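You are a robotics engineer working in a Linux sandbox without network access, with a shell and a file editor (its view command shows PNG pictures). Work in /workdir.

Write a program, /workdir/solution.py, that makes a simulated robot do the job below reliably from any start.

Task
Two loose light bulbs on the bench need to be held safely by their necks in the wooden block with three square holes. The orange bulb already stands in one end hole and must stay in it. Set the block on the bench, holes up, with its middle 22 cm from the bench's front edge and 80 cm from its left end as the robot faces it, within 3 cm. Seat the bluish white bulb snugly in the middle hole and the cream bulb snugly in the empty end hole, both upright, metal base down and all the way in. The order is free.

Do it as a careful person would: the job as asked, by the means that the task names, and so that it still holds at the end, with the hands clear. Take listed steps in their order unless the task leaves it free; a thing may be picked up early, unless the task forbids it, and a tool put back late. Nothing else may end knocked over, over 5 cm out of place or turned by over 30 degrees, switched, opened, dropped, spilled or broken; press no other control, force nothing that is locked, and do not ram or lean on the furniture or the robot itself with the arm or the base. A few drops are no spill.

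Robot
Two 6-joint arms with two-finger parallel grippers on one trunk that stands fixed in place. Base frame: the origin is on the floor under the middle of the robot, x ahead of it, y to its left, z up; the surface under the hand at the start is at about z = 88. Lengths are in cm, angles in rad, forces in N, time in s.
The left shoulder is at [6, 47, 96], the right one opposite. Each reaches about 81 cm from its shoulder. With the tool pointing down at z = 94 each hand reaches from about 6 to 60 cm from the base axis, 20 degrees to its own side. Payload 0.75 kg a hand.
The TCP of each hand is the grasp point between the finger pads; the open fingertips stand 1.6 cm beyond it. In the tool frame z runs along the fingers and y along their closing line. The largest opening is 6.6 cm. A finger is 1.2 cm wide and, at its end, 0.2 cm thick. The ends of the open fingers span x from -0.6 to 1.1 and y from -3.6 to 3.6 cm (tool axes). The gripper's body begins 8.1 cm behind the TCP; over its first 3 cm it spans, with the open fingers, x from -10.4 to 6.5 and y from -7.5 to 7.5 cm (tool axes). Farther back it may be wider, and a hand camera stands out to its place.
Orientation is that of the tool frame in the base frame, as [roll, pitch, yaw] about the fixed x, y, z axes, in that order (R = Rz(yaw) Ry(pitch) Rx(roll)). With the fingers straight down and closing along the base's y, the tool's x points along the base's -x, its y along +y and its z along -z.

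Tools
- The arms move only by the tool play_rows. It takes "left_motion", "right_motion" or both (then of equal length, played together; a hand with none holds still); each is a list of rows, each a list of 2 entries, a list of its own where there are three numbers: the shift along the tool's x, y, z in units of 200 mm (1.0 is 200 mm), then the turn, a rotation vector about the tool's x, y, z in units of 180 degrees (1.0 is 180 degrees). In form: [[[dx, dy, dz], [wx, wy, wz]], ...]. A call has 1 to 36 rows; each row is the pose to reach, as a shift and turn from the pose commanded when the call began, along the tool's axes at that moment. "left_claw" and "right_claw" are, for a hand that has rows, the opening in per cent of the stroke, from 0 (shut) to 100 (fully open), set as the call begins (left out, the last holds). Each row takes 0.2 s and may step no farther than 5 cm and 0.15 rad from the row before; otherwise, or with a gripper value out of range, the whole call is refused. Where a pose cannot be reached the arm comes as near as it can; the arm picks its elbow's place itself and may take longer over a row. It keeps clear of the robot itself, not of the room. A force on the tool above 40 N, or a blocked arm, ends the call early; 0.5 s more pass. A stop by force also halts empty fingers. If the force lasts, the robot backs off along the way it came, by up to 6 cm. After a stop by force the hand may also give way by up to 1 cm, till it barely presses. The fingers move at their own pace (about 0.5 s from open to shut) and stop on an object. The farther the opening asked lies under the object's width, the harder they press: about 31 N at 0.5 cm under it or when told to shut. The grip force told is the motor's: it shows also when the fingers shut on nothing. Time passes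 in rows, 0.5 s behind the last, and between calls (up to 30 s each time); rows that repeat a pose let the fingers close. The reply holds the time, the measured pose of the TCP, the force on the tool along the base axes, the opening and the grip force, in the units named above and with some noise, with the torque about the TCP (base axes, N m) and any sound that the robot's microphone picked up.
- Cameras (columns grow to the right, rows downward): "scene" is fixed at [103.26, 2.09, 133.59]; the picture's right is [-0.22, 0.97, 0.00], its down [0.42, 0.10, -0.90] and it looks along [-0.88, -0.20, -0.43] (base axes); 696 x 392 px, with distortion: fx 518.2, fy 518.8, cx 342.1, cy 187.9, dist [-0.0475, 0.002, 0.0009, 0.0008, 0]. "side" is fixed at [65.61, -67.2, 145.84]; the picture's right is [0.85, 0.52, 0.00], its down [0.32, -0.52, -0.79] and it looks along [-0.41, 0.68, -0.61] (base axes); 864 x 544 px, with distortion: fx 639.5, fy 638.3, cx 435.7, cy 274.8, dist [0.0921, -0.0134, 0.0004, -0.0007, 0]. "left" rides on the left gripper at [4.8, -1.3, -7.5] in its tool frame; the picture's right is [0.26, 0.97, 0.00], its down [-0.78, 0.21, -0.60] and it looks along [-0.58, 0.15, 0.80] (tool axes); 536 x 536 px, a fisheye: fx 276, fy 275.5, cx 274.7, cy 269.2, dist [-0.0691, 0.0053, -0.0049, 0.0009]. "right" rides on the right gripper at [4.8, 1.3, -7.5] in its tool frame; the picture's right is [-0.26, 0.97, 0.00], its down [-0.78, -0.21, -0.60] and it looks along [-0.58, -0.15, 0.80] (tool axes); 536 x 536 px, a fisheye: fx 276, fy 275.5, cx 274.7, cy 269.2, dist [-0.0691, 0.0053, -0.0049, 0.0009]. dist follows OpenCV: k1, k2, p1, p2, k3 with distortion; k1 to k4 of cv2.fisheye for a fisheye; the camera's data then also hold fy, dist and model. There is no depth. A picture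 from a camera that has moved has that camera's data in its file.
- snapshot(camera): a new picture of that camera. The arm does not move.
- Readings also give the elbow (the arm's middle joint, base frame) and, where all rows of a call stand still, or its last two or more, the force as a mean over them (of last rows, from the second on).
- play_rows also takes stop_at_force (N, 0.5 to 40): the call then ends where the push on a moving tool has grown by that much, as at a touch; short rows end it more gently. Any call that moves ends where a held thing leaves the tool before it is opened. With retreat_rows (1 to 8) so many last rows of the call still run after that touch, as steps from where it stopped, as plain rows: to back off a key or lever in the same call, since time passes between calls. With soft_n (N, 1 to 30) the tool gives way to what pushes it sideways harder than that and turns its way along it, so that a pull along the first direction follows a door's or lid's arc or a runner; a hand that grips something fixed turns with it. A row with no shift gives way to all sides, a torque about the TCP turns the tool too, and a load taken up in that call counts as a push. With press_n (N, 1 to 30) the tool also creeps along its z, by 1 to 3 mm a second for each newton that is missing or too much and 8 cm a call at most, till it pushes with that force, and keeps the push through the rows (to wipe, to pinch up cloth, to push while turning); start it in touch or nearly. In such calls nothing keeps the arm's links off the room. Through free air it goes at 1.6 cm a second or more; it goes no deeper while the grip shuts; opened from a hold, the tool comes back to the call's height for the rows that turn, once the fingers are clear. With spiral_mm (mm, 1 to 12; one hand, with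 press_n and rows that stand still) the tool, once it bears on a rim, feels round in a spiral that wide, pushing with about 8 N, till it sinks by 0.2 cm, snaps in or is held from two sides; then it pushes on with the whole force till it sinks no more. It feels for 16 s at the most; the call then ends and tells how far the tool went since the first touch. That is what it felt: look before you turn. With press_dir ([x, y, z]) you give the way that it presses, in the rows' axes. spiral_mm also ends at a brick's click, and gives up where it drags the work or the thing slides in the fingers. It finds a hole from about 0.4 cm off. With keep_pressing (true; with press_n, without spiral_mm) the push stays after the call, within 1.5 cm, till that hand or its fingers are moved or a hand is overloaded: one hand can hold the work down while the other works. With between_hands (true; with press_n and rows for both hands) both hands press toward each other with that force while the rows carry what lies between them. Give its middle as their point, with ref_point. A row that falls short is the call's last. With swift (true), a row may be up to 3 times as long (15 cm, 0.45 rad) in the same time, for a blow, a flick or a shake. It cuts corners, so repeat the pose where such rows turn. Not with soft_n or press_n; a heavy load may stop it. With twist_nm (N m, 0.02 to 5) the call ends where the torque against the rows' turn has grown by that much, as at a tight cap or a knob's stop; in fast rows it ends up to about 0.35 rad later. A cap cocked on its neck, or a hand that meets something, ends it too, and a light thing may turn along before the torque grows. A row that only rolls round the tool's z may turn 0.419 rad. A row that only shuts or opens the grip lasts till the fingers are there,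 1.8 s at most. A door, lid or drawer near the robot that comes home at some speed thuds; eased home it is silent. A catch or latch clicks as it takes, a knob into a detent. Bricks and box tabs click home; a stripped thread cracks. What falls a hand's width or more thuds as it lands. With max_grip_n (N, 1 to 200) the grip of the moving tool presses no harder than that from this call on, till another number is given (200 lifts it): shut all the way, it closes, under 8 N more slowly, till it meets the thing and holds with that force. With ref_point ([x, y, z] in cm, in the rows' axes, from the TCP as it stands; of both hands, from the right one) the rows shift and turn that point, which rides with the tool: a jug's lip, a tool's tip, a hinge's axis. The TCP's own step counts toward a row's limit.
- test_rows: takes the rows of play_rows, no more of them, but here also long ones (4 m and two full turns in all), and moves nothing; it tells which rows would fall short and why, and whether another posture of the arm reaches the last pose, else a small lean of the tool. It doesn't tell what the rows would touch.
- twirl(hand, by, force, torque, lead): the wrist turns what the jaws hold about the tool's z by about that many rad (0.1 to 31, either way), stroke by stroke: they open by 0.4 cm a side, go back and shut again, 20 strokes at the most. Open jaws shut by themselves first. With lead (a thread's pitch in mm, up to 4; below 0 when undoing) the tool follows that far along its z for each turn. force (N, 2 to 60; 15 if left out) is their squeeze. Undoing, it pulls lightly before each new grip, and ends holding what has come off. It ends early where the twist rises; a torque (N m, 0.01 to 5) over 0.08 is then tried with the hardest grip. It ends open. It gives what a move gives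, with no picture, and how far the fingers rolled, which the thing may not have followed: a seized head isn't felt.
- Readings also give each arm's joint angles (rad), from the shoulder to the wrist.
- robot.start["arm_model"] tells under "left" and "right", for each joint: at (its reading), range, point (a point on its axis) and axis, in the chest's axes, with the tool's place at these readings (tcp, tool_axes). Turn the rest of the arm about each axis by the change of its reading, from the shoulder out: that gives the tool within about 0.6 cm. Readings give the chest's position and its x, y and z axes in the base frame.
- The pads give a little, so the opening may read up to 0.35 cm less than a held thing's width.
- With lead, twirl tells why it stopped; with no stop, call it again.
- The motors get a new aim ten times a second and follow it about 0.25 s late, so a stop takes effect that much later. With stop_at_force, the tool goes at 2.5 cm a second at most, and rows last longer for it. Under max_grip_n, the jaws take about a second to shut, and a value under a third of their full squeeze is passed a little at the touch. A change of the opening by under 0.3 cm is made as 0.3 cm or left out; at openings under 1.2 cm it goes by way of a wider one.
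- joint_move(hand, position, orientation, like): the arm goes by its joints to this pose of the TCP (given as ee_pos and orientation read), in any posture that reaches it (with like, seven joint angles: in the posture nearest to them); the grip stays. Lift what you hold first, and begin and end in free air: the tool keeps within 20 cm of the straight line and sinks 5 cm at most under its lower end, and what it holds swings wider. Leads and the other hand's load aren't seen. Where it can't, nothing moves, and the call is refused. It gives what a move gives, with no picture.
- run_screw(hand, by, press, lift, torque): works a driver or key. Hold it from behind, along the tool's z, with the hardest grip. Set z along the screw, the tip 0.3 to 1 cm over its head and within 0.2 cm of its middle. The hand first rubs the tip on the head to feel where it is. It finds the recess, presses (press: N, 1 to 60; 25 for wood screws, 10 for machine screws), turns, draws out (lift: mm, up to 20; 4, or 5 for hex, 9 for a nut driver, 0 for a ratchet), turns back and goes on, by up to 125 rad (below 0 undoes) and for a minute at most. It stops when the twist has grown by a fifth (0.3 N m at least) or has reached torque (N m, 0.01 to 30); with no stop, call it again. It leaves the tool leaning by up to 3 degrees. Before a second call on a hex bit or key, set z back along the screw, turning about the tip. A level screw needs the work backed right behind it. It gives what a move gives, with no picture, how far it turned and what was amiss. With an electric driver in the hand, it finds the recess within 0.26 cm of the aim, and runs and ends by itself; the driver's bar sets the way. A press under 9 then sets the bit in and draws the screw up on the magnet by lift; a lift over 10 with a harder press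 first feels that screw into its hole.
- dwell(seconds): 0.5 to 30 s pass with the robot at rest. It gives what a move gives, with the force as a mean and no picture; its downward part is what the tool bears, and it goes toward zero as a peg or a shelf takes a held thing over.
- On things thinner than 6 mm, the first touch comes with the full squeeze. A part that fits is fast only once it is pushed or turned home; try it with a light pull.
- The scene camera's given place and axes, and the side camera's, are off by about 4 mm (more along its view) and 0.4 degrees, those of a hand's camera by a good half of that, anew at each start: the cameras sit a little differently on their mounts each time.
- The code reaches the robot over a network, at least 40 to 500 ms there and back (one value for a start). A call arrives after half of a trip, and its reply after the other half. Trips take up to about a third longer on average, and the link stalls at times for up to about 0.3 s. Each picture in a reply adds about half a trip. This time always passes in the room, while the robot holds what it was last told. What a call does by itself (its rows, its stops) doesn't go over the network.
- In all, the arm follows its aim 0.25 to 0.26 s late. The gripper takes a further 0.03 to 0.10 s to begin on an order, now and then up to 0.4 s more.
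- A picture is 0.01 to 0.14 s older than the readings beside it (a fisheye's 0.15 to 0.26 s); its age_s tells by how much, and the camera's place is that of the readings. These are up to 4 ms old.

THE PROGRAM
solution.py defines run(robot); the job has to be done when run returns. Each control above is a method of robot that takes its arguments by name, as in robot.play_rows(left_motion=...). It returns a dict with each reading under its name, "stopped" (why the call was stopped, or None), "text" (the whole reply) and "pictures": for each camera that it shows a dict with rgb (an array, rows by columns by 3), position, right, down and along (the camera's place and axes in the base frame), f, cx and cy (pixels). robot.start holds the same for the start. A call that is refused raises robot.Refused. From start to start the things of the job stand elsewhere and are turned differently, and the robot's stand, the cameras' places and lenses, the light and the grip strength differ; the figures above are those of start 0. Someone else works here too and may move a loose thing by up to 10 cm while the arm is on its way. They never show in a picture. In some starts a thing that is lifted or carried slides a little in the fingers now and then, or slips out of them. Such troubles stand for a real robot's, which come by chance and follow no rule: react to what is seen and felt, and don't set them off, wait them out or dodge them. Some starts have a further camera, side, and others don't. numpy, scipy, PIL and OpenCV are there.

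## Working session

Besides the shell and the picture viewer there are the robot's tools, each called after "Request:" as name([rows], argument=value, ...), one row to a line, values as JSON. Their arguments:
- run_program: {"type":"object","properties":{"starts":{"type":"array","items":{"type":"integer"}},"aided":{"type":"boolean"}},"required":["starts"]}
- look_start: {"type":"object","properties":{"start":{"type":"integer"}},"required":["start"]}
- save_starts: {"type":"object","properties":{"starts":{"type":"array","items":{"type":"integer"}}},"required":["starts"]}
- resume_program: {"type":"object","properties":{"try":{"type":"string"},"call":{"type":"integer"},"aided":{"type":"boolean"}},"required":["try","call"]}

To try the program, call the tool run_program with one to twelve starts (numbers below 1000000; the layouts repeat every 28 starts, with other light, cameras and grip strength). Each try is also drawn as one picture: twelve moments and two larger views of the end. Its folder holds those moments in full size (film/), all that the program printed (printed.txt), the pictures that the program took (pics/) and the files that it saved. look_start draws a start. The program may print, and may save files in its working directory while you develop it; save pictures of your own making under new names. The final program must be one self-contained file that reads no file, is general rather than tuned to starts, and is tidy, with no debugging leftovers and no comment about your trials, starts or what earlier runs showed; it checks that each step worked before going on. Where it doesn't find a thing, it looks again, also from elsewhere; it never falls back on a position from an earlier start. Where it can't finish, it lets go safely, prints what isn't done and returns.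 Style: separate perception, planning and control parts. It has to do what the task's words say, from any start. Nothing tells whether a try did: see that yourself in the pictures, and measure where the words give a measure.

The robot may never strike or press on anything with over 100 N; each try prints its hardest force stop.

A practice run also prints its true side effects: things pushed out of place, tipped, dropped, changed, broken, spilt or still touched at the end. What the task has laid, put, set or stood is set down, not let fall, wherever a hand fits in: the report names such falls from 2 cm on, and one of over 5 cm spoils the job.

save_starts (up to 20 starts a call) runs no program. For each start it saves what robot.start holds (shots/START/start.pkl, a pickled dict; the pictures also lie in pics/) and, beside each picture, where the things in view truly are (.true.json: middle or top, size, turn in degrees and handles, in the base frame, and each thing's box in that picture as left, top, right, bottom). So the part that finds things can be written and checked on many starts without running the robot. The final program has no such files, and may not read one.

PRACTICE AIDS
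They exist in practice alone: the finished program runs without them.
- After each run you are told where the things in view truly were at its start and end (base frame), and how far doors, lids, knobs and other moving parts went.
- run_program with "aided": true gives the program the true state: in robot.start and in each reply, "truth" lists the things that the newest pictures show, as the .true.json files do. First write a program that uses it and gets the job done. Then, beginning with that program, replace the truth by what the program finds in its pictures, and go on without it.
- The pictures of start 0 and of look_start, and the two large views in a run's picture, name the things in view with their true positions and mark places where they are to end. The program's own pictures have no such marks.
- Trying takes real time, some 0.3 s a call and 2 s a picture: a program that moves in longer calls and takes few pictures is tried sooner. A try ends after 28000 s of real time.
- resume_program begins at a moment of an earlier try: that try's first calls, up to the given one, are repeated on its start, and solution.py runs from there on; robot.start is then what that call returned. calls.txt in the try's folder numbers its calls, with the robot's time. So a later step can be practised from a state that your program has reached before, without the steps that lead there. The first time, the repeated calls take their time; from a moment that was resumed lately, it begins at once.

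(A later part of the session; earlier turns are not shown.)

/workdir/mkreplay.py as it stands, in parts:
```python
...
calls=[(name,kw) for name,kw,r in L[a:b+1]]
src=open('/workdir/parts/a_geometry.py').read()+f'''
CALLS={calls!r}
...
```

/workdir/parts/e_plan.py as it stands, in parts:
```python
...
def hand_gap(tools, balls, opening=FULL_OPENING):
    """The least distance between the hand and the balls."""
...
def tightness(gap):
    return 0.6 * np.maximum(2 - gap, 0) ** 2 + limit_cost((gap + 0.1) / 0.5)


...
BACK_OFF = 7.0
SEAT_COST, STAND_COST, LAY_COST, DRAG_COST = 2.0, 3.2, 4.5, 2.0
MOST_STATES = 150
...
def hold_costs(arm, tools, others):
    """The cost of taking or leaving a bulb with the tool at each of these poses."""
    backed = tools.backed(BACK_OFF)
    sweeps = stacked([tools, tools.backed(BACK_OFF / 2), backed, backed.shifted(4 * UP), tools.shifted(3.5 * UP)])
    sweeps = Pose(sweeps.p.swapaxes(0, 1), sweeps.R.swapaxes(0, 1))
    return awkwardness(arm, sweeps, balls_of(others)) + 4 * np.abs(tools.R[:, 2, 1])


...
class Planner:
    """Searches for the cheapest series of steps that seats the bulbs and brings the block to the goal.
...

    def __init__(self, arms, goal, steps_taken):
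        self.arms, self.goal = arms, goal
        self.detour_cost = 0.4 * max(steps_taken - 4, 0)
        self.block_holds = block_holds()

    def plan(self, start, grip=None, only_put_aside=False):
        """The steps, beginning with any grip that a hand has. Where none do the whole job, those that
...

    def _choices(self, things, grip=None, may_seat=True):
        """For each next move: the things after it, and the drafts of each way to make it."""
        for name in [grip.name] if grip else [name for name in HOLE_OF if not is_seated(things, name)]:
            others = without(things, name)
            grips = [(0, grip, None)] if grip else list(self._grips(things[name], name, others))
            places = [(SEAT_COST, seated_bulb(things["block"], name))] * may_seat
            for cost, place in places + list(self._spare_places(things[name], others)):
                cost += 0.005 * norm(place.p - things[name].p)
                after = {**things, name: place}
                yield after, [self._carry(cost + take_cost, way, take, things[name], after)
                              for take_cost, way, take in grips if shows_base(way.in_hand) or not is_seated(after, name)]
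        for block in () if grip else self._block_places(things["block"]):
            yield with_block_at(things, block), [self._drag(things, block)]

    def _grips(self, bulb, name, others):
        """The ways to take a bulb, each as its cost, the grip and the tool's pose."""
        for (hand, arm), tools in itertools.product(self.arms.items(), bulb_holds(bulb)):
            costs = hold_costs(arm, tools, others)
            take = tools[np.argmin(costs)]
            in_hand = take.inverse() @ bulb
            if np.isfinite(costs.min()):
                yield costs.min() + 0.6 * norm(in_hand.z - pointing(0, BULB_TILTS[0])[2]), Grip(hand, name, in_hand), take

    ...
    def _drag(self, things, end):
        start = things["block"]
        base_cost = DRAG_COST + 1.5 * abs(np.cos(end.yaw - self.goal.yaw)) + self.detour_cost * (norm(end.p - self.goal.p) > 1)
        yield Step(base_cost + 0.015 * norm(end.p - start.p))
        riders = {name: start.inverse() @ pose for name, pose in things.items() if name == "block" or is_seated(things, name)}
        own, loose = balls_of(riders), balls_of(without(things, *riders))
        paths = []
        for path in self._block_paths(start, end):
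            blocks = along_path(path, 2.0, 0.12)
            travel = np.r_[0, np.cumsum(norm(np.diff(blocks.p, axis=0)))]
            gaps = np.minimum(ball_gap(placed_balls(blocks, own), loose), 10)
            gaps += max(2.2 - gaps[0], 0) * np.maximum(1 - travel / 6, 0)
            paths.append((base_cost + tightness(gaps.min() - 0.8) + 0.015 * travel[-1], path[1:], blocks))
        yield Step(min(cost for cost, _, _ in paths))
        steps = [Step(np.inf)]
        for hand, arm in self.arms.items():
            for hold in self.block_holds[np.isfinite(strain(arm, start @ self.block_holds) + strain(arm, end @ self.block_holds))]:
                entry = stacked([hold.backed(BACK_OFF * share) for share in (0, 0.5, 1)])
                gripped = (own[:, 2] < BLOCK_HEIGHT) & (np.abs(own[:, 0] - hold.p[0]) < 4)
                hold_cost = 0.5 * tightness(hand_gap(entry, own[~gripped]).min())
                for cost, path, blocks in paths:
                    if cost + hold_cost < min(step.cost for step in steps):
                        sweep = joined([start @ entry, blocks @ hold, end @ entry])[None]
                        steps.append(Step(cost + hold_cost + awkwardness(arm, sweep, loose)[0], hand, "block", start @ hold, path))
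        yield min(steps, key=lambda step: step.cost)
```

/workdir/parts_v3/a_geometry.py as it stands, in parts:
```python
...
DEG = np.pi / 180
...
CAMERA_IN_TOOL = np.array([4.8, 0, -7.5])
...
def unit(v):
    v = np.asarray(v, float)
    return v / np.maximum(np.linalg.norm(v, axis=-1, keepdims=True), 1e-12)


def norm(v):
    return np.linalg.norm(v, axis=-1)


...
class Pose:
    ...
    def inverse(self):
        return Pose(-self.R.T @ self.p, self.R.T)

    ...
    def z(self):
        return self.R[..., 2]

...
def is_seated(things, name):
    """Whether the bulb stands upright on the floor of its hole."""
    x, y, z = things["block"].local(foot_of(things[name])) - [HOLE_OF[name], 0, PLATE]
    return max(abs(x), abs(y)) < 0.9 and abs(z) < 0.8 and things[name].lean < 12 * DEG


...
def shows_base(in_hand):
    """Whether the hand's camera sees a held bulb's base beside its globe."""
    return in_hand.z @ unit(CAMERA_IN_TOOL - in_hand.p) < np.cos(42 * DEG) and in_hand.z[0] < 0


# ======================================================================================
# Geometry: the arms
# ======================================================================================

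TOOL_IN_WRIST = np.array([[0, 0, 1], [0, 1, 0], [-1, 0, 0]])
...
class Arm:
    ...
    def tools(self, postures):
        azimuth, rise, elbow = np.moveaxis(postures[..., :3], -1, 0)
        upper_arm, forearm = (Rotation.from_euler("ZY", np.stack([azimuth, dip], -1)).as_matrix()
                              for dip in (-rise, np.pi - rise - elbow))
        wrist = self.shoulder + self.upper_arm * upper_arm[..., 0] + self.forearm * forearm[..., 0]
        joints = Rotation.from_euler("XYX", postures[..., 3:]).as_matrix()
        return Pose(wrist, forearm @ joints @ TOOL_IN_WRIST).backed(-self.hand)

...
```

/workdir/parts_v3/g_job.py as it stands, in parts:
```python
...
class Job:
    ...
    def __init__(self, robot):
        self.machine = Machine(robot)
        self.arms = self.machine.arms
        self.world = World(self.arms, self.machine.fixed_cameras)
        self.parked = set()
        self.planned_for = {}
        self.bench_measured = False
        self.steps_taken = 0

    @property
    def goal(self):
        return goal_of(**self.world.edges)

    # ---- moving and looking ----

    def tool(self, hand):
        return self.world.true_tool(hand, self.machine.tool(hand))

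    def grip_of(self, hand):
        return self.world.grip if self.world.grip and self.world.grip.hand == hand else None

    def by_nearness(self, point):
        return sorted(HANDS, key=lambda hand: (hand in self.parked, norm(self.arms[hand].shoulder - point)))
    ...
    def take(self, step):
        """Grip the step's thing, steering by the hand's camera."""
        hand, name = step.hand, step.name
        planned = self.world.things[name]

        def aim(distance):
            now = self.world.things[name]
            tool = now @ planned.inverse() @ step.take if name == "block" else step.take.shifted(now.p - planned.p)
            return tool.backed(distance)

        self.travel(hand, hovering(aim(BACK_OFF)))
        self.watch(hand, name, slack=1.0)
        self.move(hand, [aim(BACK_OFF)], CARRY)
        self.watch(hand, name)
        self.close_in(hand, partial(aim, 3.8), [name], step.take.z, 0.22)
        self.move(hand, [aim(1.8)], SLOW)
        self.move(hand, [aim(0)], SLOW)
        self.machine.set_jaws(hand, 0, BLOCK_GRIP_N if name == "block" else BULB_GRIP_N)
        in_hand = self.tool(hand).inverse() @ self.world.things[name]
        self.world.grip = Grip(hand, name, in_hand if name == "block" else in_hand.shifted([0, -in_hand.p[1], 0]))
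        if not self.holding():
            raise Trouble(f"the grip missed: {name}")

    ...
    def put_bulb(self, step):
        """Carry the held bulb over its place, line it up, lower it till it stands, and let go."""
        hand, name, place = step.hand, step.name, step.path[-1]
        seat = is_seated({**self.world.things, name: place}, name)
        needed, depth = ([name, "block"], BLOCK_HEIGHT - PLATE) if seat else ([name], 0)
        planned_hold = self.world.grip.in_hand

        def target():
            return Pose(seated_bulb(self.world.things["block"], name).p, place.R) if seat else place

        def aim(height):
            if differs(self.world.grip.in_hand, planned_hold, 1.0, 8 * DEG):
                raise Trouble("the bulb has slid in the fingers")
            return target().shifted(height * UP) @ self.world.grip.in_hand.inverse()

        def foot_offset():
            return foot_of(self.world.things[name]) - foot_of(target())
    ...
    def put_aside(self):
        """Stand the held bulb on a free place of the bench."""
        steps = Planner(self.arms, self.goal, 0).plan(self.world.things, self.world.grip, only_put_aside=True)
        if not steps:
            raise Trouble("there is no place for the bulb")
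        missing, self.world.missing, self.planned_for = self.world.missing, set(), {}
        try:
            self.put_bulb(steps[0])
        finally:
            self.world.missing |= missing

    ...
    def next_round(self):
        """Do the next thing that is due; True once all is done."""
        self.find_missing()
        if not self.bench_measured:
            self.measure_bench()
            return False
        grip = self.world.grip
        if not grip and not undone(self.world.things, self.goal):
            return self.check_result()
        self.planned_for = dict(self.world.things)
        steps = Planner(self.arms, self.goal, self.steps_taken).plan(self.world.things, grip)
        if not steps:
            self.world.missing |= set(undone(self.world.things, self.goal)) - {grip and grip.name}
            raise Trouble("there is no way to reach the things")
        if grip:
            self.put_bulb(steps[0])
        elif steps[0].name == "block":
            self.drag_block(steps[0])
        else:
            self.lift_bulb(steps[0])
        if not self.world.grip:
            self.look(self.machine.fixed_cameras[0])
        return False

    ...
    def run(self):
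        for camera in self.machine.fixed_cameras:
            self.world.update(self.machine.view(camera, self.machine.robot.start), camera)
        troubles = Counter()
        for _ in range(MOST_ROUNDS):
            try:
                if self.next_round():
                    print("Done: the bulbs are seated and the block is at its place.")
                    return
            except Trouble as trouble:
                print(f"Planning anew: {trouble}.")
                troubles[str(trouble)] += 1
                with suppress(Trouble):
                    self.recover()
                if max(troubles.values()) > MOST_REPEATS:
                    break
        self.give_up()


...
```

View /workdir/tmp/a.png

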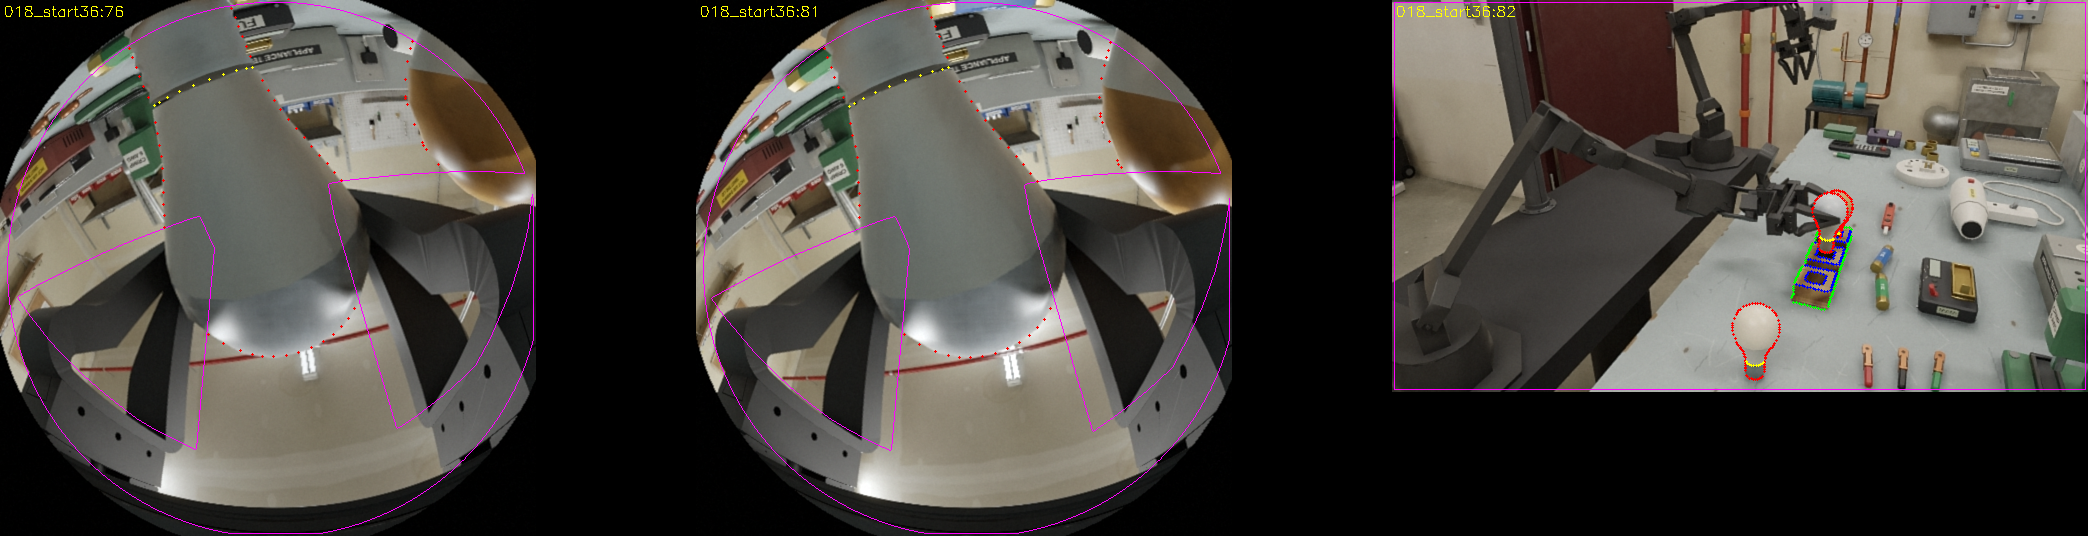

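```bash
cd /workdir; python3 - <<'EOF'
import re
def sub(path, old, new, count=1):
    s=open(path).read(); assert s.count(old)>=1, (path, old); assert count!=1 or s.count(old)==1,(path,old,'many'); open(path,'w').write(s.replace(old,new))
sub('parts/a_geometry.py','''    return in_hand.z @ unit(CAMERA_IN_TOOL - in_hand.p) < np.cos(42 * DEG) and in_hand.z[0] < 0
''','''    return in_hand.z @ unit(CAMERA_IN_TOOL - in_hand.p) < np.cos(42 * DEG) and in_hand.z[0] < 0


def shows_hole(in_hand):
    """Whether the hand's camera also sees the block under that base."""
    return shows_base(in_hand) and in_hand.z[2] < -np.cos(68 * DEG)
''')
p='parts/e_plan.py'
sub(p,'if shows_base(way.in_hand) or not is_seated(after, name)]','if shows_hole(way.in_hand) or not is_seated(after, name)]')
sub(p,'SEAT_COST, STAND_COST, LAY_COST, DRAG_COST = 2.0, 3.2, 4.5, 2.0','SEAT_COST, STAND_COST, LAY_COST, DRAG_COST, SETBACK_COST = 2.0, 3.2, 4.5, 2.0, 2.5')
sub(p,'''    def __init__(self, arms, goal, steps_taken):
        self.arms, self.goal = arms, goal
''','''    def __init__(self, arms, goal, steps_taken=0, setbacks=()):
        self.arms, self.goal, self.setbacks = arms, goal, setbacks
''')
sub(p,'''    def _choices(self, things, grip=None, may_seat=True):''','''    def _distrust(self, tools):
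        """The cost of trying again where it has gone wrong with the tool at nearly these poses."""
        return sum(SETBACK_COST * (norm(tools.p - pose.p) < 3) * (norm(norm(tools.R - pose.R)) < 0.5)
                   for pose in self.setbacks)

    def _choices(self, things, grip=None, may_seat=True):''')
sub(p,'''            costs = hold_costs(arm, tools, others)
            take =''','''            costs = hold_costs(arm, tools, others) + self._distrust(tools)
            take =''')
sub(p,'''        costs = hold_costs(arm, tools, others)
        leave =''','''        costs = hold_costs(arm, tools, others) + self._distrust(tools)
        leave =''')
sub(p,'hold_cost = 0.5 * tightness(hand_gap(entry, own[~gripped]).min())','hold_cost = 0.5 * tightness(hand_gap(entry, own[~gripped]).min()) + self._distrust(start @ hold)')
p='parts/g_job.py'
sub(p,'''        self.steps_taken = 0

''','''        self.steps_taken = 0
        self.tried, self.setbacks = [], []

''')
sub(p,'''    # ---- moving and looking ----
''','''    def plan(self, **options):
        planner = Planner(self.arms, self.goal, self.steps_taken, self.setbacks)
        return planner.plan(self.world.things, self.world.grip, **options)

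    # ---- moving and looking ----
''')
sub(p,'steps = Planner(self.arms, self.goal, 0).plan(self.world.things, self.world.grip, only_put_aside=True)','steps = self.plan(only_put_aside=True)')
sub(p,'steps = Planner(self.arms, self.goal, self.steps_taken).plan(self.world.things, grip)','steps = self.plan()')
sub(p,'''        planned = self.world.things[name]

        def aim(distance):''','''        planned, self.tried = self.world.things[name], [step.take]

        def aim(distance):''')
sub(p,'''        planned_hold = self.world.grip.in_hand

''','''        planned_hold = self.world.grip.in_hand
        self.tried = [place @ planned_hold.inverse()]

''')
sub(p,'''        """Do the next thing that is due; True once all is done."""
''','''        """Do the next thing that is due; True once all is done."""
        self.tried = []
''')
sub(p,'''                troubles[str(trouble)] += 1
''','''                troubles[str(trouble)] += 1
                if troubles[str(trouble)] > 1:
                    self.setbacks += self.tried
''')
EOF
./build.sh; cat dev.py | head -60; (OMP_NUM_THREADS=1 timeout 550 python3 t18.py 0:60 > tmp/mc_a.txt &  OMP_NUM_THREADS=1 timeout 550 python3 t18.py 60:120 > tmp/mc_b.txt; wait); cat tmp/mc_a.txt tmp/mc_b.txt | cut -d' ' -f1 | sort | uniq -c; grep -h -v '^ok' tmp/mc_a.txt tmp/mc_b.txt | cut -c1-200
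```

```text
2141 solution.py
import pickle,json,glob,sys,os,time
exec(''.join(open(f).read() for f in sorted(glob.glob('/workdir/parts/[a-z]_*.py'))))
from survey import truth
from tile import tile
def load(s): return pickle.load(open(f'/workdir/shots/{s}/start.pkl','rb'))
NAMES={'warm white bulb':'cream','daylight bulb':'bluish','amber bulb':'orange'}
def true_things(T):
    out={}
    for t in T:
        if t['name']=='bulb holding block': out['block']=on_bench(*t['centre'][:2],t['yaw']*DEG)
        elif t['name']=='repair bench top': out['corner']=on_bench(t['top'][0]-38,t['top'][1]+90)
        elif t['name'] in NAMES and t.get('tilt',0)<8: out[NAMES[t['name']]]=Pose(np.array(t['centre'])+[0,0,GLOBE_HEIGHT-5.3])
    return out
def start_things(s):
    T=true_things(truth(s%28+28) if s%28<12 else []); T.update(true_things(truth(s%28))); return T
def mkview(r,c,m=np.zeros(3)):
    tool=Pose(r[c+'_ee_pos'],Rotation.from_euler('xyz',r[c+'_orientation']).as_matrix()) if c in HANDS else None
    v=View(r['pictures'][c],tool,r.get(c+'_opening',6.6),m); return v
def draw(v,things,sc=1.0):
    im=cv2.resize(np.ascontiguousarray(v.rgb[:,:,::-1].astype(np.uint8)),None,fx=sc,fy=sc,interpolation=cv2.INTER_CUBIC)
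    cs,_=cv2.findContours(cv2.resize(v.free,None,fx=sc,fy=sc).astype(np.uint8),cv2.RETR_LIST,cv2.CHAIN_APPROX_NONE); cv2.drawContours(im,cs,-1,(255,0,255),1)
    for n in things:
        o=visible_outline(v,n,things)
        for u,k in zip(v.project(o.points),o.kinds): cv2.circle(im,tuple(((u+.5)*sc).astype(int)),1,[(0,0,255),(0,255,0),(255,0,0),(0,255,255)][k],-1)
    return im
def unplain(o):
    if isinstance(o,tuple) and o and o[0]=='Pose': return Pose(o[1],Rotation.from_matrix(o[2]).as_matrix())
    if isinstance(o,tuple) and o and o[0]=='Grip': return Grip(o[1],o[2],unplain(o[3]))
    if isinstance(o,tuple) and o and o[0]=='Belief': return Belief(o[1],o[2])
    if isinstance(o,dict): return {k:unplain(v) for k,v in o.items()}
    if isinstance(o,set): return set(o)
    return o
class Run:
    def __init__(s,d):
        s.d=d=glob.glob(f'/workdir/runs/{d}')[0]; s.log=pickle.load(open(f'{d}/log.pkl','rb')); s.states=pickle.load(open(f'{d}/states.pkl','rb'))
        r=s.log[0][2]; s.arms={h:Arm(r['arm_model'][h],Pose(r['chest position'],np.transpose(r['chest axes']))) for h in HANDS}
    def at(s,k,cam=None):
        """world (before the update), view, camera, truth at call k"""
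        _,camera,st,tool,m,opening,s.edges=next(e for e in s.states if e[0]==k and cam in (None,e[1]))
        w=World(s.arms,[]); vars(w).update(unplain(st))
        p=s.log[k][2]['pictures'][camera]; p={**p,'rgb':cv2.imdecode(p['rgb'],1)}
        v=View(p,unplain(tool),opening,m) if camera in HANDS else View(p)
        return w,v,camera,s.log[k][2].get('truth')
      5 HARD
    114 ok
HARD 27 1s cre [ 49. -18.] az-76 gap9.1 Rcre 7.6 S
HARD 47 39s blu [45.  4.] az115 gap8.6 Lblu 7.6 st(40,4) | Rblu 2.7 S | Rcre 2.4 S | Rblo 2.6 D(52,0)
HARD 51 15s blu [46. 26.] az148 gap7.3 Lblu 8.5 S
HARD 83 12s blu [46. 27.] az89 gap22.9 Rblo 3.0 D(47,5)y75 | Lblu 7.1 S
HARD 90 25s blu [54. 10.] az45 gap21.1 Lblu 8.9 st(40,4) | Rblu 2.8 S | Rcre 2.4 S | Rblo 2.8 D(52,-5)
```

Request:
run_program(starts=[36,40,41,42,43,44,45,46,47,48,49,50], aided=true)

```text
start 36: the program ran to its end; ended at 271 s after 156 calls; force stops 0; side effects: none; picture: runs/019_start36/film.png
truly, at the start (base frame, cm): bulb holding block middle [50.6, -15.0, 89.4], turned 90.0 degrees; repair bench top top [68.0, -15.0, 88.0], turned -90.0 degrees; daylight bulb middle [41.7, -1.4, 93.3], turned -7.0 degrees; middle bulb block hole top [50.6, -15.0, 88.5], turned 90.0 degrees; warm white bulb middle [48.8, -33.3, 93.3], turned -109.0 degrees; right bulb block hole top [50.6, -23.0, 88.5], turned 90.0 degrees; penlight cell middle [45.0, 51.0, 88.6], turned 170.0 degrees; remote battery bay spring contact middle [46.6, 58.0, 90.8], slid to -0.0 (shut 0.0, open 0.8); amber bulb middle [50.6, -7.0, 93.8], turned 90.0 degrees; guest room remote middle [49.0, 58.0, 89.2], turned -90.0 degrees; sponge middle [41.0, 69.5, 89.6]; guest room remote power key middle [55.8, 58.0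, 89.9], slid to -0.0 (shut 0.0, open 0.3); guest room smoke alarm test key middle [63.5, 45.0, 91.1], slid to -0.0 (shut 0.0, open 0.3); remote tester middle [55.0, 69.0, 89.7], turned -90.0 degrees; hand tool drawer middle [46.9, 41.0, 75.7], slid to 0.0 (shut 0.0, open 36.0); battery drawer middle [46.9, -15.0, 75.7], slid to 0.0 (shut 0.0, open 36.0)
truly, at the end (base frame, cm): bulb holding block middle [52.2, -4.7, 89.4], turned 90.0 degrees; repair bench top top [68.0, -15.0, 88.0], turned -90.0 degrees; daylight bulb middle [52.2, -4.8, 93.8], turned 0.0 degrees; middle bulb block hole top [52.2, -4.7, 88.5], turned 90.0 degrees; warm white bulb middle [52.4, -12.7, 93.8], turned -146.0 degrees; right bulb block hole top [52.3, -12.7, 88.5], turned 90.0 degrees; penlight cell middle [45.0, 51.0, 88.6], turned 170.0 degrees; remote battery bay spring contact middle [46.6, 58.0, 90.8], slid to -0.0 (shut 0.0, open 0.8); guest room remote middle [49.0, 58.0, 89.2], turned -90.0 degrees; guest room remote power key middle [55.8, 58.0, 89.9], slid to -0.0 (shut 0.0, open 0.3); sponge middle [41.0, 69.5, 89.6]; guest room smoke alarm test key middle [63.5, 45.0, 91.1], slid to -0.0 (shut 0.0, open 0.3); smoke alarm battery bay spring contact middle [68.2, 42.5, 92.1], slid to -0.0 (shut 0.0, open 0.6); cable lug middle [62.7, -26.4, 88.6], turned 99.0 degrees; guest room smoke alarm middle [67.0, 45.0, 89.9], turned -90.0 degrees; remote tester middle [55.0, 69.0, 89.7], turned -90.0 degrees
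truly, parts that move: remote battery bay spring contact slides from 0 (shut) to 8 (open) mm: -0 at the start, -0 to -0 on the way, -0 at the end; guest room remote power key slides from 0 (shut) to 3 (open) mm: -0 at the start, -0 to -0 on the way, -0 at the end; guest room smoke alarm test key slides from 0 (shut) to 3 (open) mm: -0 at the start, -0 to -0 on the way, -0 at the end; hand tool drawer slides from 0 (shut) to 360 (open) mm: 0 at the start, 0 to 0 on the way, 0 at the end; battery drawer slides from 0 (shut) to 360 (open) mm: 0 at the start, 0 to 0 on the way, 0 at the end; voltage test pen switch turns from -20 (shut) to 20 (open) degrees: -20 at the start, -20 to -20 on the way, -20 at the end; fuse tester switch turns from -20 (shut) to 20 (open) degrees: -20 at the start, -20 to -20 on the way, -20 at the end; remote tester switch turns from -20 (shut) to 20 (open) degrees: -20 at the start, -20 to -20 on the way, -20 at the end
Planning anew: elsewhere than planned for: cream.
Done: the bulbs are seated and the block is at its place.

start 40: the program ran to its end; ended at 240 s after 137 calls; force stops 0; side effects: none; picture: runs/019_start40/film.png
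truly, at the start (base frame, cm): bulb holding block middle [47.8, 0.5, 89.4], turned 90.0 degrees; repair bench top top [63.0, 5.0, 88.0], turned -90.0 degrees; daylight bulb middle [33.0, 11.6, 93.3], turned 85.0 degrees; middle bulb block hole top [47.8, 0.5, 88.5], turned 90.0 degrees; warm white bulb middle [46.0, -19.3, 93.3], turned 150.0 degrees; right bulb block hole top [47.8, -7.5, 88.5], turned 90.0 degrees; amber bulb middle [47.8, 8.5, 93.8], turned 90.0 degrees; cable lug middle [57.7, -6.4, 88.6], turned 99.0 degrees; battery drawer middle [41.9, 5.0, 75.7], slid to 0.0 (shut 0.0, open 36.0); cartridge fuse middle [57.7, 10.0, 89.0], turned 98.0 degrees; cartridge fuse middle [56.7, 20.0, 89.0], turned 78.0 degrees; cable lug middle [62.2, -5.2, 88.6], turned 92.0 degrees; sleeved wire splice middle [62.5, -27.0, 88.3], turned 85.0 degrees; fuse tester switch middle [65.2, 9.5, 91.5], turned to -20.0 degrees (shut -20.0, open 20.0); cable lug middle [66.7, -4.0, 88.6], turned 85.0 degrees; sleeved wire splice middle [67.0, -28.0, 88.3], turned 94.0 degrees
truly, at the end (base frame, cm): bulb holding block middle [47.0, 14.3, 89.4], turned 90.0 degrees; repair bench top top [63.0, 5.0, 88.0], turned -90.0 degrees; daylight bulb middle [47.0, 14.4, 93.8], turned 111.0 degrees; middle bulb block hole top [47.0, 14.3, 88.5], turned 90.0 degrees; warm white bulb middle [47.0, 6.3, 93.8], turned -146.0 degrees; right bulb block hole top [47.0, 6.3, 88.5], turned 90.0 degrees; amber bulb middle [47.0, 22.3, 93.8], turned 90.0 degrees; left hinge screw head middle [29.0, -65.5, 93.5], turned to 0.0 degrees (shut 0.0, open 360.0); left hinge screw middle [29.0, -65.5, 92.2], slid to 0.0 (shut 0.0, open 1.6); voltage test pen switch middle [56.2, 41.2, 89.9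], turned to -20.0 degrees (shut -20.0, open 20.0); dead battery tub middle [54.7, -56.5, 91.8], turned 90.0 degrees; voltage test pen middle [56.2, 36.3, 88.8], turned -90.0 degrees; middle hinge screw head middle [29.0, -71.0, 93.5], turned to 0.0 degrees (shut 0.0, open 360.0); middle hinge screw middle [29.0, -71.0, 92.2], slid to 0.0 (shut 0.0, open 1.6); penlight cell middle [40.0, 71.0, 88.6], turned 170.0 degrees; terminal drawer middle [41.9, -51.0, 75.7], slid to 0.0 (shut 0.0, open 36.0)
truly, parts that move: battery drawer slides from 0 (shut) to 360 (open) mm: 0 at the start, 0 to 0 on the way, 0 at the end; fuse tester switch turns from -20 (shut) to 20 (open) degrees: -20 at the start, -20 to -20 on the way, -20 at the end; left hinge screw head turns from 0 (shut) to 360 (open) degrees: 0 at the start, 0 to 0 on the way, 0 at the end; left hinge screw slides from 0 (shut) to 16 (open) mm: 0 at the start, 0 to 0 on the way, 0 at the end; middle hinge screw head turns from 0 (shut) to 360 (open) degrees: 0 at the start, 0 to 0 on the way, 0 at the end; middle hinge screw slides from 0 (shut) to 16 (open) mm: 0 at the start, 0 to 0 on the way, 0 at the end; terminal drawer slides from 0 (shut) to 360 (open) mm: 0 at the start, 0 to 0 on the way, 0 at the end; right hinge screw head turns from 0 (shut) to 360 (open) degrees: 0 at the start, 0 to 0 on the way, 0 at the end
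Done: the bulbs are seated and the block is at its place.

start 41: the program ran to its end; ended at 250 s after 145 calls; force stops 0; side effects: none; picture: runs/019_start41/film.png
truly, at the start (base frame, cm): bulb holding block middle [56.3, -26.9, 89.4], turned 90.0 degrees; repair bench top top [63.0, -15.0, 88.0], turned -90.0 degrees; daylight bulb middle [41.5, 12.6, 93.3], turned 166.0 degrees; middle bulb block hole top [56.3, -26.9, 88.5], turned 90.0 degrees; warm white bulb middle [33.3, -29.8, 93.3], turned -92.0 degrees; right bulb block hole top [56.3, -34.9, 88.5], turned 90.0 degrees; amber bulb middle [56.3, -18.9, 93.8], turned 90.0 degrees; sleeved wire splice middle [62.5, -47.0, 88.3], turned 85.0 degrees; cable lug middle [64.9, -26.4, 88.6], turned 99.0 degrees; battery drawer middle [41.9, -15.0, 75.7], slid to 0.0 (shut 0.0, open 36.0); sleeved wire splice middle [67.0, -48.0, 88.3], turned 94.0 degrees; cartridge fuse middle [63.9, 0.0, 89.0], turned 78.0 degrees; cable lug middle [69.4, -25.2, 88.6], turned 92.0 degrees; voltage test pen middle [63.4, 16.3, 88.8], turned -90.0 degrees; cartridge fuse middle [64.9, -10.0, 89.0], turned 98.0 degrees
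truly, at the end (base frame, cm): bulb holding block middle [47.1, -5.0, 89.4], turned 89.0 degrees; repair bench top top [63.0, -15.0, 88.0], turned -90.0 degrees; daylight bulb middle [47.2, -4.9, 93.8], turned -165.0 degrees; middle bulb block hole top [47.1, -5.0, 88.5], turned 89.0 degrees; warm white bulb middle [47.0, -13.0, 93.8], turned -49.0 degrees; right bulb block hole top [47.0, -13.0, 88.5], turned 89.0 degrees; penlight cell middle [40.0, 51.0, 88.6], turned 170.0 degrees; remote battery bay spring contact middle [41.6, 58.0, 90.8], slid to -0.0 (shut 0.0, open 0.8); guest room remote middle [44.0, 58.0, 89.2], turned -90.0 degrees; guest room smoke alarm test key middle [58.5, 45.0, 91.1], slid to -0.0 (shut 0.0, open 0.3); sponge middle [36.0, 69.5, 89.6]; smoke alarm battery bay spring contact middle [63.2, 42.5, 92.1], slid to -0.0 (shut 0.0, open 0.6); guest room smoke alarm middle [62.0, 45.0, 89.9], turned -90.0 degrees; hand tool drawer middle [41.9, 41.0, 75.7], slid to 0.0 (shut 0.0, open 36.0); remote tester middle [50.0, 69.0, 89.7], turned -90.0 degrees; sleeved wire splice middle [62.5, -47.0, 88.3], turned 85.0 degrees
truly, parts that move: battery drawer slides from 0 (shut) to 360 (open) mm: 0 at the start, 0 to 0 on the way, 0 at the end; guest room smoke alarm test key slides from 0 (shut) to 3 (open) mm: -0 at the start, -0 to -0 on the way, -0 at the end; hand tool drawer slides from 0 (shut) to 360 (open) mm: 0 at the start, 0 to 0 on the way, 0 at the end; guest room hair dryer reset key slides from 0 (shut) to 3 (open) mm: -0 at the start, -0 to -0 on the way, -0 at the end; smoke alarm battery bay spring contact slides from 0 (shut) to 6 (open) mm: -0 at the start, -0 to -0 on the way, -0 at the end; voltage test pen switch turns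 from -20 (shut) to 20 (open) degrees: -20 at the start, -20 to -20 on the way, -20 at the end; remote tester switch turns from -20 (shut) to 20 (open) degrees: -20 at the start, -20 to -20 on the way, -20 at the end; remote battery bay spring contact slides from 0 (shut) to 8 (open) mm: -0 at the start, -0 to -0 on the way, -0 at the end
Done: the bulbs are seated and the block is at its place.

start 42: the program ran to its end; ended at 265 s after 145 calls; force stops 0; side effects: none; picture: runs/019_start42/film.png
truly, at the start (base frame, cm): bulb holding block middle [56.7, -16.7, 89.4], turned 90.0 degrees; repair bench top top [73.0, -15.0, 88.0], turned -90.0 degrees; daylight bulb middle [53.7, 8.3, 93.3], turned 18.0 degrees; middle bulb block hole top [56.7, -16.7, 88.5], turned 90.0 degrees; warm white bulb middle [49.8, -37.7, 93.3], turned 104.0 degrees; right bulb block hole top [56.7, -24.7, 88.5], turned 90.0 degrees; amber bulb middle [56.7, -8.7, 93.8], turned 90.0 degrees; cable lug middle [70.0, -22.9, 88.6], turned 99.0 degrees; battery drawer middle [51.9, -15.0, 75.7], slid to 0.0 (shut 0.0, open 36.0); sleeved wire splice middle [72.5, -47.0, 88.3], turned 85.0 degrees; cable lug middle [74.5, -21.7, 88.6], turned 92.0 degrees; cartridge fuse middle [69.0, 3.5, 89.0], turned 78.0 degrees
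truly, at the end (base frame, cm): bulb holding block middle [56.9, -5.5, 89.4], turned 90.0 degrees; repair bench top top [73.0, -15.0, 88.0], turned -90.0 degrees; daylight bulb middle [56.9, -5.4, 93.8], turned 32.0 degrees; middle bulb block hole top [56.9, -5.5, 88.5], turned 90.0 degrees; warm white bulb middle [57.0, -13.4, 93.8], turned 171.0 degrees; right bulb block hole top [56.9, -13.5, 88.5], turned 90.0 degrees; hand tool drawer middle [51.9, 41.0, 75.7], slid to 0.0 (shut 0.0, open 36.0); voltage test pen switch middle [68.5, 24.7, 89.9], turned to -20.0 degrees (shut -20.0, open 20.0)
truly, parts that move: battery drawer slides from 0 (shut) to 360 (open) mm: 0 at the start, 0 to 0 on the way, 0 at the end; voltage test pen switch turns from -20 (shut) to 20 (open) degrees: -20 at the start, -20 to -20 on the way, -20 at the end; fuse tester switch turns from -20 (shut) to 20 (open) degrees: -20 at the start, -20 to -20 on the way, -20 at the end; hand tool drawer slides from 0 (shut) to 360 (open) mm: 0 at the start, 0 to 0 on the way, 0 at the end; guest room hair dryer reset key slides from 0 (shut) to 3 (open) mm: -0 at the start, -0 to -0 on the way, -0 at the end; smoke alarm battery bay spring contact slides from 0 (shut) to 6 (open) mm: -0 at the start, -0 to -0 on the way, -0 at the end; remote battery bay spring contact slides from 0 (shut) to 8 (open) mm: -0 at the start, -0 to -0 on the way, -0 at the end; remote tester switch turns from -20 (shut) to 20 (open) degrees: -20 at the start, -20 to -20 on the way, -20 at the end
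Done: the bulbs are seated and the block is at its place.

start 43: the program ran to its end; ended at 238 s after 142 calls; force stops 0; side effects: none; picture: runs/019_start43/film.png
truly, at the start (base frame, cm): bulb holding block middle [43.9, -28.5, 89.4], turned 90.0 degrees; repair bench top top [68.0, -10.0, 88.0], turned -90.0 degrees; daylight bulb middle [34.7, 2.3, 93.3], turned -150.0 degrees; middle bulb block hole top [43.9, -28.5, 88.5], turned 90.0 degrees; warm white bulb middle [33.4, -36.5, 93.3], turned 17.0 degrees; right bulb block hole top [43.9, -36.5, 88.5], turned 90.0 degrees; penlight cell middle [45.0, 56.0, 88.6], turned 170.0 degrees; remote battery bay spring contact middle [46.6, 63.0, 90.8], slid to -0.0 (shut 0.0, open 0.8); amber bulb middle [43.9, -20.5, 93.8], turned 90.0 degrees; guest room remote middle [49.0, 63.0, 89.2], turned -90.0 degrees; guest room remote power key middle [55.8, 63.0, 89.9], slid to -0.0 (shut 0.0, open 0.3); guest room smoke alarm test key middle [63.5, 50.0, 91.1], slid to -0.0 (shut 0.0, open 0.3); remote tester switch middle [52.2, 72.5, 91.9], turned to -20.0 degrees (shut -20.0, open 20.0); smoke alarm battery bay spring contact middle [68.2, 47.5, 92.1], slid to -0.0 (shut 0.0, open 0.6); sponge middle [41.0, 74.5, 89.6]; guest room smoke alarm middle [67.0, 50.0, 89.9], turned -90.0 degrees
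truly, at the end (base frame, cm): bulb holding block middle [52.1, 0.0, 89.4], turned 90.0 degrees; repair bench top top [68.0, -10.0, 88.0], turned -90.0 degrees; daylight bulb middle [52.0, 0.2, 93.8], turned -144.0 degrees; middle bulb block hole top [52.1, 0.0, 88.5], turned 90.0 degrees; warm white bulb middle [52.3, -7.9, 93.8], turned 85.0 degrees; right bulb block hole top [52.2, -8.0, 88.5], turned 90.0 degrees; penlight cell middle [45.0, 56.0, 88.6], turned 170.0 degrees; remote battery bay spring contact middle [46.6, 63.0, 90.8], slid to -0.0 (shut 0.0, open 0.8); guest room remote middle [49.0, 63.0, 89.2], turned -90.0 degrees; guest room smoke alarm test key middle [63.5, 50.0, 91.1], slid to -0.0 (shut 0.0, open 0.3); voltage test pen switch middle [59.0, 26.2, 89.9], turned to -20.0 degrees (shut -20.0, open 20.0); guest room remote power key middle [55.8, 63.0, 89.9], slid to -0.0 (shut 0.0, open 0.3); hand tool drawer middle [46.9, 46.0, 75.7], slid to 0.0 (shut 0.0, open 36.0); voltage test pen middle [59.0, 21.3, 88.8], turned -90.0 degrees; sponge middle [41.0, 74.5, 89.6]; smoke alarm battery bay spring contact middle [68.2, 47.5, 92.1], slid to -0.0 (shut 0.0, open 0.6)
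truly, parts that move: remote battery bay spring contact slides from 0 (shut) to 8 (open) mm: -0 at the start, -0 to -0 on the way, -0 at the end; guest room remote power key slides from 0 (shut) to 3 (open) mm: -0 at the start, -0 to -0 on the way, -0 at the end; guest room smoke alarm test key slides from 0 (shut) to 3 (open) mm: -0 at the start, -0 to -0 on the way, -0 at the end; remote tester switch turns from -20 (shut) to 20 (open) degrees: -20 at the start, -20 to -20 on the way, -20 at the end; smoke alarm battery bay spring contact slides from 0 (shut) to 6 (open) mm: -0 at the start, -0 to -0 on the way, -0 at the end; voltage test pen switch turns from -20 (shut) to 20 (open) degrees: -20 at the start, -20 to -20 on the way, -20 at the end; hand tool drawer slides from 0 (shut) to 360 (open) mm: 0 at the start, 0 to 0 on the way, 0 at the end; battery drawer slides from 0 (shut) to 360 (open) mm: 0 at the start, 0 to 0 on the way, 0 at the end
Done: the bulbs are seated and the block is at its place.

start 44: the program ran to its end; ended at 280 s after 149 calls; force stops 0; side effects: none; picture: runs/019_start44/film.png
truly, at the start (base frame, cm): bulb holding block middle [52.4, -11.6, 89.4], turned 90.0 degrees; repair bench top top [68.0, -5.0, 88.0], turned -90.0 degrees; daylight bulb middle [39.1, 7.3, 93.3], turned 58.0 degrees; middle bulb block hole top [52.4, -11.6, 88.5], turned 90.0 degrees; warm white bulb middle [35.9, -13.2, 93.3], turned -107.0 degrees; right bulb block hole top [52.4, -19.6, 88.5], turned 90.0 degrees; amber bulb middle [52.4, -3.6, 93.8], turned 90.0 degrees; cable lug middle [60.7, -16.4, 88.6], turned 99.0 degrees; cable lug middle [65.2, -15.2, 88.6], turned 92.0 degrees; cartridge fuse middle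 [59.7, 10.0, 89.0], turned 78.0 degrees; battery drawer middle [46.9, -5.0, 75.7], slid to 0.0 (shut 0.0, open 36.0); cartridge fuse middle [60.7, 0.0, 89.0], turned 98.0 degrees; cable lug middle [69.7, -14.0, 88.6], turned 85.0 degrees; sleeved wire splice middle [67.5, -37.0, 88.3], turned 85.0 degrees; fuse tester switch middle [68.2, -0.5, 91.5], turned to -20.0 degrees (shut -20.0, open 20.0); voltage test pen middle [59.2, 26.3, 88.8], turned -90.0 degrees
truly, at the end (base frame, cm): bulb holding block middle [52.1, 5.6, 89.4], turned 75.0 degrees; repair bench top top [68.0, -5.0, 88.0], turned -90.0 degrees; daylight bulb middle [52.1, 5.7, 93.8], turned 42.0 degrees; middle bulb block hole top [52.1, 5.6, 88.5], turned 75.0 degrees; warm white bulb middle [50.1, -2.2, 93.8], turned -172.0 degrees; right bulb block hole top [50.1, -2.2, 88.5], turned 75.0 degrees; penlight cell middle [45.0, 61.0, 88.6], turned 170.0 degrees; voltage test pen switch middle [59.2, 31.2, 89.9], turned to -20.0 degrees (shut -20.0, open 20.0); remote battery bay spring contact middle [46.6, 68.0, 90.8], slid to -0.0 (shut 0.0, open 0.8); voltage test pen middle [59.2, 26.3, 88.8], turned -90.0 degrees; guest room remote middle [49.0, 68.0, 89.2], turned -90.0 degrees; left hinge screw head middle [34.0, -75.5, 93.5], turned to 0.0 degrees (shut 0.0, open 360.0); guest room smoke alarm test key middle [63.5, 55.0, 91.1], slid to -0.0 (shut 0.0, open 0.3); left hinge screw middle [34.0, -75.5, 92.2], slid to 0.0 (shut 0.0, open 1.6); amber bulb middle [54.2, 13.3, 93.8], turned 75.0 degrees; guest room remote power key middle [55.8, 68.0, 89.9], slid to -0.0 (shut 0.0, open 0.3)
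truly, parts that move: battery drawer slides from 0 (shut) to 360 (open) mm: 0 at the start, 0 to 0 on the way, 0 at the end; fuse tester switch turns from -20 (shut) to 20 (open) degrees: -20 at the start, -20 to -20 on the way, -20 at the end; left hinge screw head turns from 0 (shut) to 360 (open) degrees: 0 at the start, 0 to 0 on the way, 0 at the end; left hinge screw slides from 0 (shut) to 16 (open) mm: 0 at the start, 0 to 0 on the way, 0 at the end; terminal drawer slides from 0 (shut) to 360 (open) mm: 0 at the start, 0 to 0 on the way, 0 at the end; voltage test pen switch turns from -20 (shut) to 20 (open) degrees: -20 at the start, -20 to -20 on the way, -20 at the end; remote battery bay spring contact slides from 0 (shut) to 8 (open) mm: -0 at the start, -0 to -0 on the way, -0 at the end; hand tool drawer slides from 0 (shut) to 360 (open) mm: 0 at the start, 0 to 0 on the way, 0 at the end
Planning anew: not seen where expected: cream.
Done: the bulbs are seated and the block is at its place.

start 45: the program ran to its end; ended at 364 s after 180 calls; force stops 0; side effects: none; picture: runs/019_start45/film.png
truly, at the start (base frame, cm): bulb holding block middle [52.9, -10.2, 89.4], turned 90.0 degrees; repair bench top top [63.0, -5.0, 88.0], turned -90.0 degrees; daylight bulb middle [28.0, 11.2, 93.3], turned -140.0 degrees; middle bulb block hole top [52.9, -10.2, 88.5], turned 90.0 degrees; warm white bulb middle [29.5, -17.8, 93.3], turned -171.0 degrees; right bulb block hole top [52.9, -18.2, 88.5], turned 90.0 degrees; left hinge screw head middle [29.0, -75.5, 93.5], turned to 0.0 degrees (shut 0.0, open 360.0); middle hinge screw head middle [29.0, -81.0, 93.5], turned to 0.0 degrees (shut 0.0, open 360.0); right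 hinge screw head middle [29.0, -86.5, 91.9], turned to 0.0 degrees (shut 0.0, open 360.0); amber bulb middle [52.9, -2.2, 93.8], turned 90.0 degrees; nine volt battery middle [45.0, -86.0, 88.8], turned 130.0 degrees; nine volt battery middle [52.0, -79.0, 88.8], turned 75.0 degrees; dead battery tub middle [54.7, -66.5, 91.8], turned 90.0 degrees; nine volt battery middle [53.0, -87.0, 88.8], turned 100.0 degrees; battery drawer middle [41.9, -5.0, 75.7], slid to 0.0 (shut 0.0, open 36.0); terminal drawer middle [41.9, -61.0, 75.7], slid to 0.0 (shut 0.0, open 36.0)
truly, at the end (base frame, cm): bulb holding block middle [46.9, 5.5, 89.4], turned 90.0 degrees; repair bench top top [63.0, -5.0, 88.0], turned -90.0 degrees; daylight bulb middle [46.8, 5.4, 93.8], turned -48.0 degrees; middle bulb block hole top [46.9, 5.5, 88.5], turned 90.0 degrees; warm white bulb middle [47.0, -2.7, 93.8], turned 165.0 degrees; right bulb block hole top [46.9, -2.5, 88.5], turned 90.0 degrees; penlight cell middle [40.0, 61.0, 88.6], turned 170.0 degrees; remote battery bay spring contact middle [41.6, 68.0, 90.8], slid to -0.0 (shut 0.0, open 0.8); guest room smoke alarm test key middle [58.5, 55.0, 91.1], slid to -0.0 (shut 0.0, open 0.3); guest room remote middle [44.0, 68.0, 89.2], turned -90.0 degrees; amber bulb middle [46.9, 13.5, 93.8], turned 90.0 degrees; smoke alarm battery bay spring contact middle [63.2, 52.5, 92.1], slid to -0.0 (shut 0.0, open 0.6); guest room remote power key middle [50.8, 68.0, 89.9], slid to -0.0 (shut 0.0, open 0.3); guest room smoke alarm middle [62.0, 55.0, 89.9], turned -90.0 degrees; sleeved wire splice middle [62.5, -37.0, 88.3], turned 85.0 degrees; voltage test pen switch middle [63.6, 31.2, 89.9], turned to -20.0 degrees (shut -20.0, open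 20.0)
truly, parts that move: left hinge screw head turns from 0 (shut) to 360 (open) degrees: 0 at the start, 0 to 0 on the way, 0 at the end; middle hinge screw head turns from 0 (shut) to 360 (open) degrees: 0 at the start, 0 to 0 on the way, 0 at the end; right hinge screw head turns from 0 (shut) to 360 (open) degrees: 0 at the start, 0 to 0 on the way, 0 at the end; battery drawer slides from 0 (shut) to 360 (open) mm: 0 at the start, 0 to 0 on the way, 0 at the end; terminal drawer slides from 0 (shut) to 360 (open) mm: 0 at the start, 0 to 0 on the way, 0 at the end; remote battery bay spring contact slides from 0 (shut) to 8 (open) mm: -0 at the start, -0 to -0 on the way, -0 at the end; hand tool drawer slides from 0 (shut) to 360 (open) mm: 0 at the start, 0 to 0 on the way, 0 at the end; guest room smoke alarm test key slides from 0 (shut) to 3 (open) mm: -0 at the start, -0 to -0 on the way, -0 at the end
Done: the bulbs are seated and the block is at its place.

start 46: the program ran to its end; ended at 215 s after 131 calls; force stops 0; side effects: none; picture: runs/019_start46/film.png
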